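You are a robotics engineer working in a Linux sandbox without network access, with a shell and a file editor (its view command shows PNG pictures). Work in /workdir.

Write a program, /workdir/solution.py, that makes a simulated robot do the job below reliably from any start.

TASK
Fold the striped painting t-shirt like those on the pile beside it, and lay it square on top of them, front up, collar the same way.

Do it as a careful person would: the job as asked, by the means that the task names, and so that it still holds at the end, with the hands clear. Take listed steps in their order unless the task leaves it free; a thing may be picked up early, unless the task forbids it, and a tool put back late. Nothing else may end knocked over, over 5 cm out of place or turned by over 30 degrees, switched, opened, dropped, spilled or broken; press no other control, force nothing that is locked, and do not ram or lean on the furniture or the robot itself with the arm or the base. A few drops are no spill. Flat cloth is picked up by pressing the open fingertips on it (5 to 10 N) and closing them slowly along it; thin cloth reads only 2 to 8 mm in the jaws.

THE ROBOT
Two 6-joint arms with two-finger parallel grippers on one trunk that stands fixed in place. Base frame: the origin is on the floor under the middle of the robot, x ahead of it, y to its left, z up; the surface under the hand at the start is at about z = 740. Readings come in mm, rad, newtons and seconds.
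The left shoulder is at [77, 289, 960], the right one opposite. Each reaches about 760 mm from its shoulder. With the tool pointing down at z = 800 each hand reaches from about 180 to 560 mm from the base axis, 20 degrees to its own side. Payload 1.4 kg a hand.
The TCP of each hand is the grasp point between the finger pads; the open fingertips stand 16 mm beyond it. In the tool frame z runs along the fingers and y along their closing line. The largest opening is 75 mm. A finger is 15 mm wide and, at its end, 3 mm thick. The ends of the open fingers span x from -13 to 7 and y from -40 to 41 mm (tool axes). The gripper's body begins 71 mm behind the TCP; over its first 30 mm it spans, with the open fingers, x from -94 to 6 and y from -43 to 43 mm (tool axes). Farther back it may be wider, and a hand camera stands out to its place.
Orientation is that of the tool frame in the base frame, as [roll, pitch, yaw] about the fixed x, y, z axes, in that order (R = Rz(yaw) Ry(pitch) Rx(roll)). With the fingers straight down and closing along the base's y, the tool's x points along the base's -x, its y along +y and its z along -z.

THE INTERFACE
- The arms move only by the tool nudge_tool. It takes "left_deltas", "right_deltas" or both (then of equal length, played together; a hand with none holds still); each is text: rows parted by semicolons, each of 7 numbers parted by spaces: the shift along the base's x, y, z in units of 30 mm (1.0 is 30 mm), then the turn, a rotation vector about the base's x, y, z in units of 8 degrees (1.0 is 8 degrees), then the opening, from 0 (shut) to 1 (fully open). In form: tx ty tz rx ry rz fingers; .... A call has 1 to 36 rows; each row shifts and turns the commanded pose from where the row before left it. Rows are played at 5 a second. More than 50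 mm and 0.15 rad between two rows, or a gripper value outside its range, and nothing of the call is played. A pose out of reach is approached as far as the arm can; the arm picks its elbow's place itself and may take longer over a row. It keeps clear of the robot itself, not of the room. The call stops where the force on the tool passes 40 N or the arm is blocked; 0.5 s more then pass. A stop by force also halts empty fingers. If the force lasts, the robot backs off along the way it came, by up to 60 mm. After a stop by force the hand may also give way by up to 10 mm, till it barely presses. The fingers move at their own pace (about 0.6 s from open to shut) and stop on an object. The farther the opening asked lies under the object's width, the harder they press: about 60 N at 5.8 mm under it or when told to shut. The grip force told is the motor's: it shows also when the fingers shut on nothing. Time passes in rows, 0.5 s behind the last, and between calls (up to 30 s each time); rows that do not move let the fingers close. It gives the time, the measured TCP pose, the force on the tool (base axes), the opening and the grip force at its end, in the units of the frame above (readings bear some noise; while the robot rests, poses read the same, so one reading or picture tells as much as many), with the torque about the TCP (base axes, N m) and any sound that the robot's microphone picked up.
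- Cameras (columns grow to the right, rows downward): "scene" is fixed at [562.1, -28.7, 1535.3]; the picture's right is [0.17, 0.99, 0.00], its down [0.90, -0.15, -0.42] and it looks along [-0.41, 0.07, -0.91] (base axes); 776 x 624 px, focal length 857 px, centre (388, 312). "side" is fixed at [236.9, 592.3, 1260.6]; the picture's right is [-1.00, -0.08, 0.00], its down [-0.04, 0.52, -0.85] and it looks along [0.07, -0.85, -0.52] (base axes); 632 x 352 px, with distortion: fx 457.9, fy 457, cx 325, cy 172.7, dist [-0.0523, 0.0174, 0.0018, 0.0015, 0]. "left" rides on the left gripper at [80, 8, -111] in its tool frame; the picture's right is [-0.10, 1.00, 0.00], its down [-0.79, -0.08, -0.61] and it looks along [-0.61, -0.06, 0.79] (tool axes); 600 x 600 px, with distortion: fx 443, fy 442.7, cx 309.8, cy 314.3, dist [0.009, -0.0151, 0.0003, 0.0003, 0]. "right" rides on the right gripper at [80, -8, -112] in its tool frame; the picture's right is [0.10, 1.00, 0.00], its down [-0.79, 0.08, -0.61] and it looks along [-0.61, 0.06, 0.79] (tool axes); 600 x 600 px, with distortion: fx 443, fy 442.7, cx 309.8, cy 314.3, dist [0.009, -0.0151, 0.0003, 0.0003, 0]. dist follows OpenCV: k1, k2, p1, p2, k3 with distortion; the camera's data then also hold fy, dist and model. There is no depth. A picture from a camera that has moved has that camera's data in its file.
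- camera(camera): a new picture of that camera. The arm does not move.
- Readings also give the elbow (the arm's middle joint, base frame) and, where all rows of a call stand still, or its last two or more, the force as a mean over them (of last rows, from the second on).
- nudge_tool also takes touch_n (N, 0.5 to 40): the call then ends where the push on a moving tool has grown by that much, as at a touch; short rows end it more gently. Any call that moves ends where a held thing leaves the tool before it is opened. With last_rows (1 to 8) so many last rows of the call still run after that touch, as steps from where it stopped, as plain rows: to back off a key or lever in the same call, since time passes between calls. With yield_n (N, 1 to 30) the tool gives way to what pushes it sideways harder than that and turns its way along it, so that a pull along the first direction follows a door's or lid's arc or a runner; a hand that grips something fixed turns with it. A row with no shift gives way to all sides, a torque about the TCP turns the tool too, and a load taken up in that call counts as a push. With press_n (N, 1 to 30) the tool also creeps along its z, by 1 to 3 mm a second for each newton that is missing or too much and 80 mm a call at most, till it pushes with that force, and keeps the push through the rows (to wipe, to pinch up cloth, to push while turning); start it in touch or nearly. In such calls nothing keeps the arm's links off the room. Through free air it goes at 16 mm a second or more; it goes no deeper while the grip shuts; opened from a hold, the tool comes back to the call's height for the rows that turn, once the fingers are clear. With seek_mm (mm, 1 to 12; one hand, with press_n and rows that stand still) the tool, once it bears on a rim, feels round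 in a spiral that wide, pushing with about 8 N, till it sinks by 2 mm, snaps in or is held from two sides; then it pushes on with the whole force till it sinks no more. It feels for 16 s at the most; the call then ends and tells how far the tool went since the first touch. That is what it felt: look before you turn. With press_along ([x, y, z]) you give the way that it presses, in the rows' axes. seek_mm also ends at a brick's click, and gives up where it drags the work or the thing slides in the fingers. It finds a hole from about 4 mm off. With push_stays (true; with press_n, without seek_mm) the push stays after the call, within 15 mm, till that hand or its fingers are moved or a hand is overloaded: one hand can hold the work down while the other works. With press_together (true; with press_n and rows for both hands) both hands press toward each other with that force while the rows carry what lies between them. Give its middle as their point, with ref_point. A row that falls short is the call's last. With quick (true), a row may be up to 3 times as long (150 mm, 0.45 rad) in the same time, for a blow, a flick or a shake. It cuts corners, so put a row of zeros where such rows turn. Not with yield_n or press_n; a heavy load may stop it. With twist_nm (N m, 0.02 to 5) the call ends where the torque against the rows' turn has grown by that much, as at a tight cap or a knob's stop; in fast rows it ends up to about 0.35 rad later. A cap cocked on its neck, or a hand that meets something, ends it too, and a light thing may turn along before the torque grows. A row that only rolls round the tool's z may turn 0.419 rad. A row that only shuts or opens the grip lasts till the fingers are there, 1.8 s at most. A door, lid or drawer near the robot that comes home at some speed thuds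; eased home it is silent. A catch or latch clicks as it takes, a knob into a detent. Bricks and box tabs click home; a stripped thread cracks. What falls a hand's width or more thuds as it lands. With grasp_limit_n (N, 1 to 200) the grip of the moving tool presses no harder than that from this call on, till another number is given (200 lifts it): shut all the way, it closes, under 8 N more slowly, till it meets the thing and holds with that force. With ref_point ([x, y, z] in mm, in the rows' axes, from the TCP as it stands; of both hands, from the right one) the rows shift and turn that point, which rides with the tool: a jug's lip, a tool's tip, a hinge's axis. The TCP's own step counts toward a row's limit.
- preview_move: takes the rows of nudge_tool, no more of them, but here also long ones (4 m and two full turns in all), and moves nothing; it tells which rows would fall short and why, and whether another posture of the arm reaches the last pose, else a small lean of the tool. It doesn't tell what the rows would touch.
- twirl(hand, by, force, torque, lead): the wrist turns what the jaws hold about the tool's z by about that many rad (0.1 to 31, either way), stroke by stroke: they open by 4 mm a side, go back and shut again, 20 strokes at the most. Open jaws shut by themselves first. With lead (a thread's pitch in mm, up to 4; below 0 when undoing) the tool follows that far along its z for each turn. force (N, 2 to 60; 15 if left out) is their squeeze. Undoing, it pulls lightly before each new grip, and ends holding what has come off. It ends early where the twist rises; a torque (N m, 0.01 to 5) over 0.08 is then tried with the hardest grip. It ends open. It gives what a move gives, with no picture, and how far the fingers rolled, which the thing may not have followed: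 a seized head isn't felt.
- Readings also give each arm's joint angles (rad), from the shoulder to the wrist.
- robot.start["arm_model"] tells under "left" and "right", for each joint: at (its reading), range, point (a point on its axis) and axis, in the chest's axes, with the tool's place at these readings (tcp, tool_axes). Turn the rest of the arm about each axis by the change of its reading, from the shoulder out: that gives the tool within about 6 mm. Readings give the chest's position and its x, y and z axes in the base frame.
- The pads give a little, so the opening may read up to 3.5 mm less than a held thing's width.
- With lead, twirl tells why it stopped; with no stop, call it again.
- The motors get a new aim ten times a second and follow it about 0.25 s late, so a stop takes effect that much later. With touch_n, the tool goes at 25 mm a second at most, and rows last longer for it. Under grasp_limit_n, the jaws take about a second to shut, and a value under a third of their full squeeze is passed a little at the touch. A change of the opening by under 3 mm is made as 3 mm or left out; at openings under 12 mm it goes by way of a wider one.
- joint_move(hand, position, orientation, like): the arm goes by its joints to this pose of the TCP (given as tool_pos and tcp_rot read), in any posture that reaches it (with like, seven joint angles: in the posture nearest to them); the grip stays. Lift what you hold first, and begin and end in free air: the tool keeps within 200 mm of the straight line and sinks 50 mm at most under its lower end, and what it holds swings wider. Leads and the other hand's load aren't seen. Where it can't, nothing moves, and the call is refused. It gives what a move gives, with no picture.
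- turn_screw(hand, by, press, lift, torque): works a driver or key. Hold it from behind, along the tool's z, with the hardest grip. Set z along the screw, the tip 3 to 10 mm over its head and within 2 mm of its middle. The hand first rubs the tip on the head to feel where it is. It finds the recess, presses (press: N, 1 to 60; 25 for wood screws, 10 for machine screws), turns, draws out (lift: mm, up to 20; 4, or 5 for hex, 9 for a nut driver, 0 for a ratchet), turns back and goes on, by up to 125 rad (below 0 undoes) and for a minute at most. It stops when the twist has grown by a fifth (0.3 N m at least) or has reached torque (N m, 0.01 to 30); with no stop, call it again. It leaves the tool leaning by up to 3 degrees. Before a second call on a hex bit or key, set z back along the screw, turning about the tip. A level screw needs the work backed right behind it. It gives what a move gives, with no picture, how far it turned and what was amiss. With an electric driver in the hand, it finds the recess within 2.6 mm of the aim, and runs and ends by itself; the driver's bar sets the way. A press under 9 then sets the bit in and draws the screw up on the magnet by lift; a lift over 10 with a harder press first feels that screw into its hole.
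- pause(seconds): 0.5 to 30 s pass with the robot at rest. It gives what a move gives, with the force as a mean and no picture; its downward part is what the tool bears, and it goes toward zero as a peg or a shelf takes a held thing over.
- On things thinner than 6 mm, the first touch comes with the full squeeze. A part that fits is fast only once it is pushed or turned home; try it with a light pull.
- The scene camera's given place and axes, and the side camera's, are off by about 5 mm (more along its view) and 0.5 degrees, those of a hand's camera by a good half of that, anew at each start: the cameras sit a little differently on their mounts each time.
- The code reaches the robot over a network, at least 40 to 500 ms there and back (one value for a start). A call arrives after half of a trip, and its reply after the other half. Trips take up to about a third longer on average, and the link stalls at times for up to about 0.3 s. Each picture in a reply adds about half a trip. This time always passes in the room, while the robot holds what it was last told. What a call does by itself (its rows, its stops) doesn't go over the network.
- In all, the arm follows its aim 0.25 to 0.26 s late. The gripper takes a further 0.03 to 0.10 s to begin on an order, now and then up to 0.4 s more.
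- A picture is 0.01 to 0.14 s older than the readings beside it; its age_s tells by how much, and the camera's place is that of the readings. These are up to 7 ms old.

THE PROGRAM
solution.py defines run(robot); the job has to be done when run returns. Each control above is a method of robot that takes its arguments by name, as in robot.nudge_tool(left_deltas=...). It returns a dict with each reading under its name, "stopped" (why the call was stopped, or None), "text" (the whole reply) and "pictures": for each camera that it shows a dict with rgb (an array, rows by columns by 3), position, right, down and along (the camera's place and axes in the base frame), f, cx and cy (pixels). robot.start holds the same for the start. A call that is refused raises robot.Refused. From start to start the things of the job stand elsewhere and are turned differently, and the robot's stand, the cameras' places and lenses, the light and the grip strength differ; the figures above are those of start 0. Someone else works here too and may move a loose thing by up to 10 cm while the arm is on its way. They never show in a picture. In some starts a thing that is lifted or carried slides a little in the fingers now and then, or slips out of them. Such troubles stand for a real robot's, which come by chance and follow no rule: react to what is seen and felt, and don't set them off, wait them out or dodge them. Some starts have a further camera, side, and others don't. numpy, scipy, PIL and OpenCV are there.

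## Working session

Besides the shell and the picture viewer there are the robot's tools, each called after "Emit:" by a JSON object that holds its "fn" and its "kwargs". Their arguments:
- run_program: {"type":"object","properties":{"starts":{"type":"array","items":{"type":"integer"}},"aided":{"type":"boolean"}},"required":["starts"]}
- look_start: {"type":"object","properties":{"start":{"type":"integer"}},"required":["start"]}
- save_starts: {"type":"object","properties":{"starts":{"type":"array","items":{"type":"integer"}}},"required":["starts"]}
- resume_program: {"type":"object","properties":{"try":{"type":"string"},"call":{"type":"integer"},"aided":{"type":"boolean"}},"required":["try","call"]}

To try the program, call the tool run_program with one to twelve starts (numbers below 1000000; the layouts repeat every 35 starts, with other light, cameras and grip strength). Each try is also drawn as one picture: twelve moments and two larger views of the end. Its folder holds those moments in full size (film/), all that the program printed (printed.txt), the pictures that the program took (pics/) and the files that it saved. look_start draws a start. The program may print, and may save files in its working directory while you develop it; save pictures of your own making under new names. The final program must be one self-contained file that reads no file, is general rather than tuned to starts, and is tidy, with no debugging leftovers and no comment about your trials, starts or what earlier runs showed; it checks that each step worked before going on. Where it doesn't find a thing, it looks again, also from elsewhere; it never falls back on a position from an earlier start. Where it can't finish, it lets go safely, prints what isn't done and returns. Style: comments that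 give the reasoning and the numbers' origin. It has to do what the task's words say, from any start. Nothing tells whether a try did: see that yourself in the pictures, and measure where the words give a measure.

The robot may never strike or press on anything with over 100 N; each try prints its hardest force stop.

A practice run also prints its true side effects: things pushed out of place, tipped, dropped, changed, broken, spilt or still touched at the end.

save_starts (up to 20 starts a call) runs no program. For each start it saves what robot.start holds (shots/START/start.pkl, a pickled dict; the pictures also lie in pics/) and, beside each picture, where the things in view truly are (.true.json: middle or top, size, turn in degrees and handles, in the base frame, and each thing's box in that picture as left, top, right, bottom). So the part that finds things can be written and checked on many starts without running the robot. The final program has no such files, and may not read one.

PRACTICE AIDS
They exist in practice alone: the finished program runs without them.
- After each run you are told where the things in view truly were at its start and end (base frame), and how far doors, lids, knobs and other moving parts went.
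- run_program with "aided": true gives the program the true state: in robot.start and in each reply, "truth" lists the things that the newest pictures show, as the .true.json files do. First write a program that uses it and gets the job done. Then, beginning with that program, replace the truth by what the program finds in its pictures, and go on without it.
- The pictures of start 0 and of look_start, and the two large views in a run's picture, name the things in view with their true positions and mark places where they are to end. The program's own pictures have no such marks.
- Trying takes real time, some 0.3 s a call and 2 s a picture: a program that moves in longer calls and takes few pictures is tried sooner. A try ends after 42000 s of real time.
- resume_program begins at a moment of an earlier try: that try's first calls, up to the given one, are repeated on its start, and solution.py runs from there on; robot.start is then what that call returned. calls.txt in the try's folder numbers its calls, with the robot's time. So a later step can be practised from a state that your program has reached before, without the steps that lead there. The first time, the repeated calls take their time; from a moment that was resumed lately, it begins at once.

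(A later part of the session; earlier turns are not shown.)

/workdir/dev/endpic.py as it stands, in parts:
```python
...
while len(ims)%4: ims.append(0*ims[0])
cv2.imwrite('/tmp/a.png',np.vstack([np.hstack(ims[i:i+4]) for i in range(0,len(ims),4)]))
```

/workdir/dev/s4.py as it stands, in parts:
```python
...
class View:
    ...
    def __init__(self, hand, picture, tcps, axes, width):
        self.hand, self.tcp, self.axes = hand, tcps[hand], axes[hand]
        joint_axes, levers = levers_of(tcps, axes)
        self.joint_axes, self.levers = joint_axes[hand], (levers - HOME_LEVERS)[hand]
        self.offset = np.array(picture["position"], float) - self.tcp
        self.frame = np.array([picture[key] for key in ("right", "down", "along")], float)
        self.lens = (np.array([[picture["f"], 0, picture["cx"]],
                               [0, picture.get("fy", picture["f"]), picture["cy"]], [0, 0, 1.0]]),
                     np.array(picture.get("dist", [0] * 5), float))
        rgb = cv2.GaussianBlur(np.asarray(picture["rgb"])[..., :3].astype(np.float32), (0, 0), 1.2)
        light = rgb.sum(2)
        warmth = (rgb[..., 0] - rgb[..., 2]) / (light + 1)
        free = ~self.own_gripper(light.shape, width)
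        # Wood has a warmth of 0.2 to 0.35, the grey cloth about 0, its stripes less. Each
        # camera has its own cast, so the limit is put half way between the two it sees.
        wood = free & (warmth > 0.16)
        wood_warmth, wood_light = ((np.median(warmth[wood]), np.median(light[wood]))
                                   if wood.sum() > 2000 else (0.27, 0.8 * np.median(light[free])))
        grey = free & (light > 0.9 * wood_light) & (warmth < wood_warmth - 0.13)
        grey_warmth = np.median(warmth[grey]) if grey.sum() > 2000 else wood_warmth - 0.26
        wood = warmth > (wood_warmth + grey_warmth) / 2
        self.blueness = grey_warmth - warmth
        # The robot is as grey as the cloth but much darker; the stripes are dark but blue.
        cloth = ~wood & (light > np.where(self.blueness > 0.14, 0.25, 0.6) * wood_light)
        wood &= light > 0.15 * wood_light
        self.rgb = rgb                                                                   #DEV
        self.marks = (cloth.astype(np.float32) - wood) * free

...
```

Emit:
{"fn": "run_program", "kwargs": {"starts": [315,316,317,318,319,320,321,322,323,324,325,326]}}

```text
start 315: the program ran to its end; ended at 256 s after 129 calls; force stops 0; side effects: none; picture: runs/021_start315/film.png
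truly, at the start (base frame, mm): striped t-shirt middle [445.0, 49.0, 742.0], its own corners (two of the hem, then the upper outer ends) [[195.0, 185.0, 742.0], [236.0, -145.0, 742.0], [590.0, -187.0, 743.0], [528.0, 313.0, 743.0]], the middle of its top edge [646.0, 74.0, 742.0], 100% lying open; folded striped t-shirt middle [330.0, -425.0, 771.0], turned -89.0 degrees; folded striped t-shirt middle [340.0, -421.0, 750.0], turned -91.0 degrees
truly, at the end (base frame, mm): striped t-shirt middle [338.0, -427.0, 793.0], its own corners (two of the hem, then the upper outer ends) [[433.0, -383.0, 792.0], [433.0, -454.0, 791.0], [378.0, -397.0, 806.0], [378.0, -400.0, 797.0]], the middle of its top edge [444.0, -440.0, 781.0], 29% lying open; folded striped t-shirt middle [331.0, -424.0, 771.0], turned -91.0 degrees; folded striped t-shirt middle [342.0, -429.0, 750.0], turned -92.0 degrees

start 316: the program ran to its end; ended at 208 s after 116 calls; force stops 0; side effects: none; picture: runs/021_start316/film.png
truly, at the start (base frame, mm): striped t-shirt middle [411.0, -8.0, 742.0], its own corners (two of the hem, then the upper outer ends) [[177.0, 155.0, 742.0], [183.0, -178.0, 742.0], [530.0, -258.0, 743.0], [522.0, 246.0, 743.0]], the middle of its top edge [614.0, -4.0, 742.0], 100% lying open; folded striped t-shirt middle [330.0, -425.0, 771.0], turned -89.0 degrees; folded striped t-shirt middle [340.0, -421.0, 750.0], turned -91.0 degrees
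truly, at the end (base frame, mm): striped t-shirt middle [357.0, -429.0, 794.0], its own corners (two of the hem, then the upper outer ends) [[440.0, -369.0, 792.0], [444.0, -429.0, 789.0], [398.0, -378.0, 801.0], [363.0, -432.0, 793.0]], the middle of its top edge [463.0, -398.0, 783.0], 29% lying open; folded striped t-shirt middle [366.0, -425.0, 771.0], turned -76.0 degrees; folded striped t-shirt middle [378.0, -397.0, 750.0], turned -70.0 degrees

start 317: the program ran to its end; ended at 225 s after 115 calls; force stops 0; side effects: none; picture: runs/021_start317/film.png
truly, at the start (base frame, mm): striped t-shirt middle [430.0, 9.0, 742.0], its own corners (two of the hem, then the upper outer ends) [[232.0, 214.0, 742.0], [172.0, -113.0, 742.0], [497.0, -260.0, 743.0], [588.0, 236.0, 743.0]], the middle of its top edge [630.0, -28.0, 742.0], 100% lying open; folded striped t-shirt middle [330.0, -475.0, 771.0], turned -89.0 degrees; folded striped t-shirt middle [340.0, -471.0, 750.0], turned -91.0 degrees
truly, at the end (base frame, mm): striped t-shirt middle [317.0, -470.0, 794.0], its own corners (two of the hem, then the upper outer ends) [[400.0, -455.0, 796.0], [387.0, -495.0, 787.0], [367.0, -424.0, 802.0], [331.0, -470.0, 788.0]], the middle of its top edge [435.0, -465.0, 783.0], 29% lying open; folded striped t-shirt middle [322.0, -473.0, 771.0], turned -90.0 degrees; folded striped t-shirt middle [336.0, -478.0, 750.0], turned -91.0 degrees

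start 318: the program ran to its end; ended at 270 s after 159 calls; force stops 0; side effects: none; picture: runs/021_start318/film.png
truly, at the start (base frame, mm): striped t-shirt middle [484.0, -62.0, 742.0], its own corners (two of the hem, then the upper outer ends) [[239.0, 83.0, 742.0], [268.0, -249.0, 742.0], [621.0, -304.0, 743.0], [576.0, 199.0, 743.0]], the middle of its top edge [686.0, -44.0, 742.0], 100% lying open; folded striped t-shirt middle [380.0, -475.0, 771.0], turned -89.0 degrees; folded striped t-shirt middle [390.0, -471.0, 750.0], turned -91.0 degrees
truly, at the end (base frame, mm): striped t-shirt middle [393.0, -479.0, 794.0], its own corners (two of the hem, then the upper outer ends) [[480.0, -459.0, 792.0], [484.0, -495.0, 793.0], [429.0, -437.0, 799.0], [429.0, -479.0, 786.0]], the middle of its top edge [502.0, -480.0, 783.0], 28% lying open; folded striped t-shirt middle [391.0, -471.0, 771.0], turned -90.0 degrees; folded striped t-shirt middle [408.0, -470.0, 750.0], turned -89.0 degrees

start 319: the program ran to its end; ended at 223 s after 133 calls; force stops 0; side effects: none; picture: runs/021_start319/film.png
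truly, at the start (base frame, mm): striped t-shirt middle [473.0, 106.0, 742.0], its own corners (two of the hem, then the upper outer ends) [[222.0, 242.0, 742.0], [265.0, -89.0, 742.0], [619.0, -130.0, 743.0], [555.0, 371.0, 743.0]], the middle of its top edge [674.0, 132.0, 742.0], 100% lying open; folded striped t-shirt middle [330.0, -375.0, 771.0], turned -89.0 degrees; folded striped t-shirt middle [340.0, -371.0, 750.0], turned -91.0 degrees
truly, at the end (base frame, mm): striped t-shirt middle [331.0, -377.0, 795.0], its own corners (two of the hem, then the upper outer ends) [[427.0, -362.0, 792.0], [421.0, -396.0, 788.0], [365.0, -330.0, 811.0], [365.0, -313.0, 791.0]], the middle of its top edge [441.0, -366.0, 791.0], 27% lying open; folded striped t-shirt middle [339.0, -373.0, 771.0], turned -91.0 degrees; folded striped t-shirt middle [353.0, -368.0, 750.0], turned -88.0 degrees

start 320: the program ran to its end; ended at 278 s after 156 calls; force stops 1, the hardest at 40 N; side effects: none; picture: runs/021_start320/film.png
truly, at the start (base frame, mm): striped t-shirt middle [455.0, 38.0, 742.0], its own corners (two of the hem, then the upper outer ends) [[176.0, 98.0, 742.0], [308.0, -207.0, 742.0], [660.0, -148.0, 743.0], [460.0, 315.0, 743.0]], the middle of its top edge [641.0, 118.0, 742.0], 100% lying open; folded striped t-shirt middle [330.0, -425.0, 771.0], turned -89.0 degrees; folded striped t-shirt middle [340.0, -421.0, 750.0], turned -91.0 degrees
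truly, at the end (base frame, mm): striped t-shirt middle [320.0, -418.0, 795.0], its own corners (two of the hem, then the upper outer ends) [[397.0, -395.0, 792.0], [393.0, -428.0, 790.0], [349.0, -376.0, 800.0], [357.0, -416.0, 787.0]], the middle of its top edge [427.0, -440.0, 783.0], 28% lying open; folded striped t-shirt middle [324.0, -422.0, 771.0], turned -91.0 degrees; folded striped t-shirt middle [339.0, -425.0, 750.0], turned -91.0 degrees

start 321: the program ran to its end; ended at 211 s after 130 calls; force stops 0; side effects: none; picture: runs/021_start321/film.png
truly, at the start (base frame, mm): striped t-shirt middle [442.0, 68.0, 742.0], its own corners (two of the hem, then the upper outer ends) [[208.0, 232.0, 742.0], [213.0, -101.0, 742.0], [560.0, -183.0, 743.0], [554.0, 322.0, 743.0]], the middle of its top edge [645.0, 71.0, 742.0], 100% lying open; folded striped t-shirt middle [330.0, -325.0, 771.0], turned -89.0 degrees; folded striped t-shirt middle [340.0, -321.0, 750.0], turned -91.0 degrees
truly, at the end (base frame, mm): striped t-shirt middle [330.0, -327.0, 794.0], its own corners (two of the hem, then the upper outer ends) [[421.0, -309.0, 792.0], [419.0, -358.0, 789.0], [354.0, -265.0, 798.0], [377.0, -299.0, 791.0]], the middle of its top edge [443.0, -327.0, 784.0], 28% lying open; folded striped t-shirt middle [336.0, -325.0, 771.0], turned -92.0 degrees; folded striped t-shirt middle [349.0, -331.0, 750.0], turned -92.0 degrees

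start 322: the program ran to its end; ended at 249 s after 131 calls; force stops 0; side effects: none; picture: runs/021_start322/film.png
truly, at the start (base frame, mm): striped t-shirt middle [446.0, 98.0, 742.0], its own corners (two of the hem, then the upper outer ends) [[186.0, 215.0, 742.0], [252.0, -111.0, 742.0], [609.0, -126.0, 743.0], [508.0, 369.0, 743.0]], the middle of its top edge [645.0, 139.0, 742.0], 100% lying open; folded striped t-shirt middle [330.0, -375.0, 771.0], turned -89.0 degrees; folded striped t-shirt middle [340.0, -371.0, 750.0], turned -91.0 degrees
truly, at the end (base frame, mm): striped t-shirt middle [319.0, -373.0, 796.0], its own corners (two of the hem, then the upper outer ends) [[415.0, -353.0, 792.0], [428.0, -400.0, 790.0], [290.0, -374.0, 794.0], [372.0, -334.0, 793.0]], the middle of its top edge [424.0, -384.0, 790.0], 28% lying open; folded striped t-shirt middle [324.0, -374.0, 771.0], turned -91.0 degrees; folded striped t-shirt middle [339.0, -379.0, 750.0], turned -91.0 degrees

start 323: the program ran to its end; ended at 272 s after 143 calls; force stops 0; side effects: none; picture: runs/021_start323/film.png
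truly, at the start (base frame, mm): striped t-shirt middle [457.0, 64.0, 742.0], its own corners (two of the hem, then the upper outer ends) [[220.0, 223.0, 742.0], [232.0, -110.0, 742.0], [581.0, -184.0, 743.0], [563.0, 321.0, 743.0]], the middle of its top edge [660.0, 72.0, 742.0], 100% lying open; folded striped t-shirt middle [330.0, -425.0, 771.0], turned -89.0 degrees; folded striped t-shirt middle [340.0, -421.0, 750.0], turned -91.0 degrees
truly, at the end (base frame, mm): striped t-shirt middle [337.0, -428.0, 795.0], its own corners (two of the hem, then the upper outer ends) [[431.0, -403.0, 794.0], [427.0, -456.0, 788.0], [357.0, -361.0, 803.0], [368.0, -428.0, 786.0]], the middle of its top edge [448.0, -426.0, 783.0], 28% lying open; folded striped t-shirt middle [342.0, -423.0, 771.0], turned -91.0 degrees; folded striped t-shirt middle [357.0, -417.0, 750.0], turned -87.0 degrees

start 324: the program ran to its end; ended at 214 s after 128 calls; force stops 0; side effects: none; picture: runs/021_start324/film.png
truly, at the start (base frame, mm): striped t-shirt middle [528.0, 93.0, 742.0], its own corners (two of the hem, then the upper outer ends) [[302.0, 267.0, 742.0], [291.0, -66.0, 742.0], [635.0, -163.0, 743.0], [651.0, 341.0, 743.0]], the middle of its top edge [731.0, 86.0, 742.0], 100% lying open; folded striped t-shirt middle [430.0, -325.0, 771.0], turned -89.0 degrees; folded striped t-shirt middle [440.0, -321.0, 750.0], turned -91.0 degrees
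truly, at the end (base frame, mm): striped t-shirt middle [418.0, -320.0, 793.0], its own corners (two of the hem, then the upper outer ends) [[499.0, -284.0, 792.0], [501.0, -344.0, 788.0], [464.0, -276.0, 801.0], [448.0, -316.0, 793.0]], the middle of its top edge [536.0, -331.0, 778.0], 29% lying open; folded striped t-shirt middle [419.0, -320.0, 771.0], turned -91.0 degrees; folded striped t-shirt middle [430.0, -326.0, 750.0], turned -92.0 degrees

start 325: the program ran to its end; ended at 288 s after 157 calls; force stops 0; side effects: none; picture: runs/021_start325/film.png
truly, at the start (base frame, mm): striped t-shirt middle [509.0, -4.0, 742.0], its own corners (two of the hem, then the upper outer ends) [[289.0, 177.0, 742.0], [267.0, -155.0, 742.0], [606.0, -264.0, 743.0], [641.0, 240.0, 743.0]], the middle of its top edge [712.0, -18.0, 742.0], 100% lying open; folded striped t-shirt middle [380.0, -475.0, 771.0], turned -89.0 degrees; folded striped t-shirt middle [390.0, -471.0, 750.0], turned -91.0 degrees
truly, at the end (base frame, mm): striped t-shirt middle [369.0, -464.0, 793.0], its own corners (two of the hem, then the upper outer ends) [[454.0, -406.0, 792.0], [456.0, -480.0, 791.0], [421.0, -432.0, 797.0], [395.0, -453.0, 792.0]], the middle of its top edge [485.0, -463.0, 780.0], 30% lying open; folded striped t-shirt middle [368.0, -468.0, 771.0], turned -88.0 degrees; folded striped t-shirt middle [382.0, -469.0, 750.0], turned -90.0 degrees

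start 326: the program ran to its end; ended at 220 s after 134 calls; force stops 0; side effects: none; picture: runs/021_start326/film.png
truly, at the start (base frame, mm): striped t-shirt middle [466.0, 78.0, 742.0], its own corners (two of the hem, then the upper outer ends) [[227.0, 234.0, 742.0], [243.0, -99.0, 742.0], [593.0, -168.0, 743.0], [569.0, 336.0, 743.0]], the middle of its top edge [669.0, 88.0, 742.0], 100% lying open; folded striped t-shirt middle [330.0, -375.0, 771.0], turned -89.0 degrees; folded striped t-shirt middle [340.0, -371.0, 750.0], turned -91.0 degrees
truly, at the end (base frame, mm): striped t-shirt middle [321.0, -374.0, 794.0], its own corners (two of the hem, then the upper outer ends) [[418.0, -352.0, 792.0], [421.0, -396.0, 792.0], [343.0, -316.0, 795.0], [377.0, -372.0, 787.0]], the middle of its top edge [428.0, -388.0, 790.0], 27% lying open; folded striped t-shirt middle [327.0, -374.0, 771.0], turned -92.0 degrees; folded striped t-shirt middle [340.0, -380.0, 750.0], turned -92.0 degrees
```

```bash
cd /workdir && cat runs/021_start*/printed.txt; ls runs/021_start316 runs/021_start316/film; tail -22 runs/021_start316/calls.txt | cut -c1-150; cat dev/tv3.py | head -30
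```

```text
runs/021_start316:
calls.txt
film
film.png
pics
printed.txt
solution.py

runs/021_start316/film:
00_0s.png
01_14s.png
02_43s.png
03_58s.png
04_71s.png
05_87s.png
06_116s.png
07_130s.png
08_146s.png
09_163s.png
10_194s.png
11_208s.png
95 163.4 s nudge_tool
96 163.6 s camera
97 165.0 s nudge_tool
98 165.2 s camera
99 165.9 s preview_move
100 173.4 s nudge_tool
101 173.8 s preview_move
102 179.8 s nudge_tool
103 181.1 s nudge_tool
104 181.4 s preview_move
105 184.0 s nudge_tool
106 188.2 s nudge_tool
107 193.7 s nudge_tool
108 193.8 s camera
109 195.2 s nudge_tool
110 195.4 s camera
111 203.2 s nudge_tool
112 204.1 s nudge_tool
113 205.8 s nudge_tool
114 206.0 s camera
115 207.3 s nudge_tool
116 207.5 s camera
"""offline helpers: load v3 namespace, build Views from saved pictures"""
import sys,pickle,json,glob,os,time,numpy as np,cv2
from scipy.spatial.transform import Rotation as Rot
ns={}; exec(open('/workdir/dev/a3.py').read()+open('/workdir/dev/s3.py').read(),ns); globals().update({k:v for k,v in ns.items() if k[:2]!='__'})
def cam(f):
    j=json.load(open(f[:-4]+'.json')); j['rgb']=cv2.imread(f)[:,:,::-1]; return j
def view(f,r):
    h=0 if 'left' in os.path.basename(f) else 1; n=HANDS[h]
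    return View(h,cam(f),np.array([r[k+'_tool_pos'] for k in HANDS]),Rot.from_euler('xyz',[r[k+'_tcp_rot'] for k in HANDS]).as_matrix(),r[n+'_width'])
def truth(s):
    T=[t for f in glob.glob(f'/workdir/shots/{s%35}/pics/*.true.json') for t in json.load(open(f))['things']]
    t=[t for t in T if 'corners' in t][0]; c=np.array(t['own_corners']); hem=(c[0]+c[1])/2
    P=[t for t in T if t['name'].startswith('folded')]; P.sort(key=lambda t:-t['centre'][2])
    return np.r_[hem[:2],angle_of(np.array(t['neck'])-hem)],(P[0] if P else None)
def show(m): return np.uint8((m+1)*127)[::-1,::-1]
```

View /workdir/runs/021_start316/film.png

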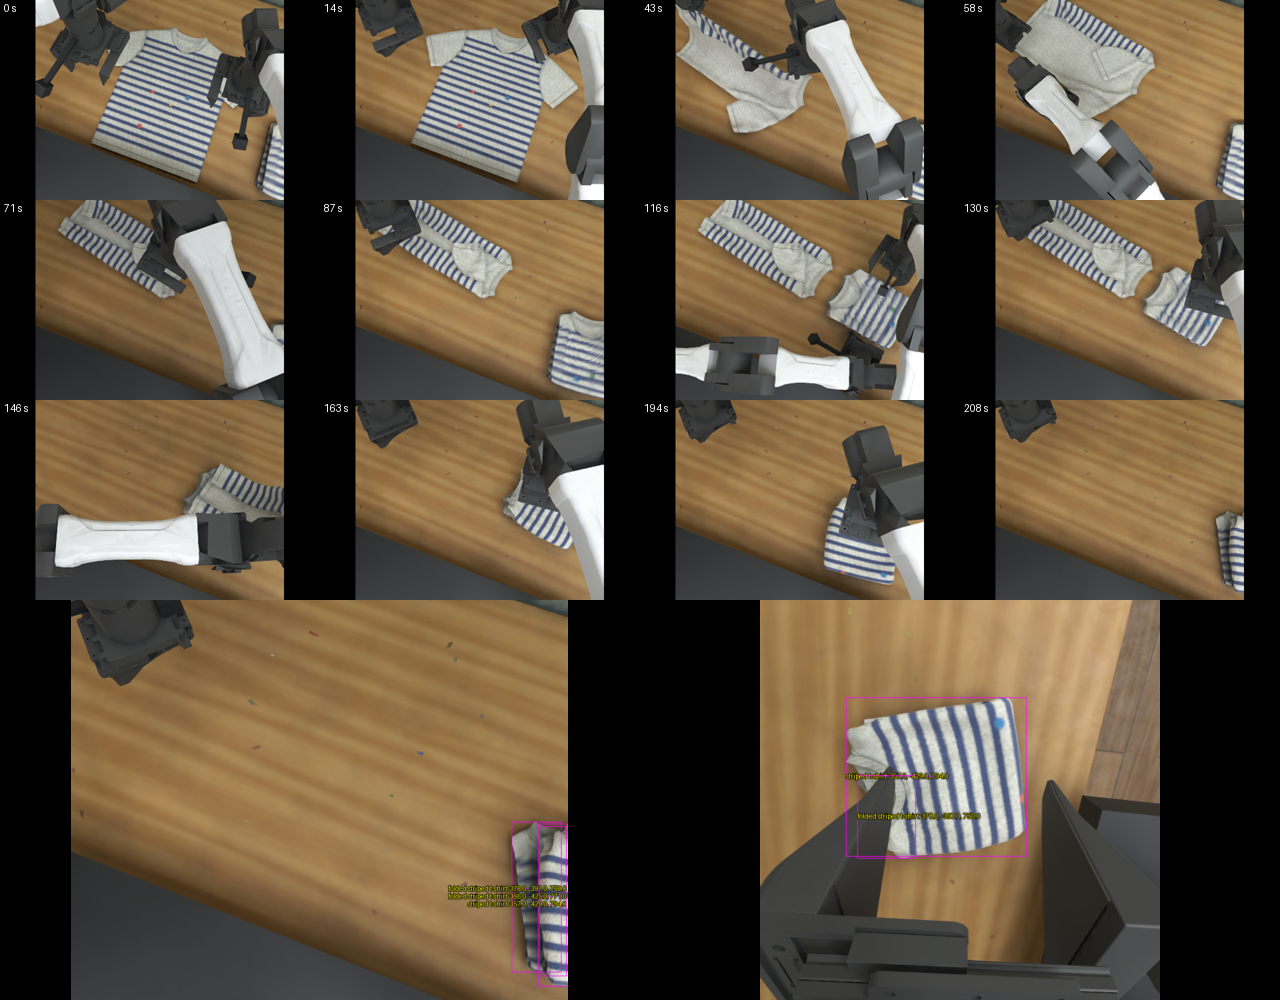

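```bash
cd /workdir && cat > dev/endpic2.py <<'EOF'
"""endpic2.py RUNDIR... : top view of the finished stack from the last two right-hand pictures (tidy builds)"""
import sys,glob,os,json,cv2,numpy as np
ims=[]
for d in sys.argv[1:]:
    F=sorted(glob.glob(d+'/pics/*_right.png'))[-2:]; T=[]
    j=json.load(open(F[0][:-4]+'.json')); P=np.array(j['position']); mid=P[:2]+[-10,38]
    f=F[0]; K=np.array([[j['f'],0,j['cx']],[0,j['fy'],j['cy']],[0,0,1]]); R=np.array([j[k] for k in('right','down','along')])
    X,Y=np.meshgrid(mid[0]+160-np.arange(384)/1.2,mid[1]+150-np.arange(360)/1.2,indexing='ij')
    c=(np.dstack([X,Y,0*X+802])-P)@R.T; uv=c[...,:2]/c[...,2:]*[K[0,0],K[1,1]]+K[:2,2]
    t=cv2.remap(cv2.imread(f),np.float32(uv[...,0]),np.float32(uv[...,1]),cv2.INTER_CUBIC)
    cv2.putText(t,d[-12:],(4,14),0,0.45,(0,255,255),1); cv2.line(t,(10,374),(70,374),(0,255,255),2); cv2.putText(t,'50 mm',(75,378),0,0.4,(0,255,255),1); ims.append(t)
while len(ims)%4: ims.append(0*ims[0])
cv2.imwrite('/tmp/a.png',np.vstack([np.hstack(ims[i:i+4]) for i in range(0,len(ims),4)]))
EOF
python3 dev/endpic2.py runs/021_start*
```

```text
(no output)
```

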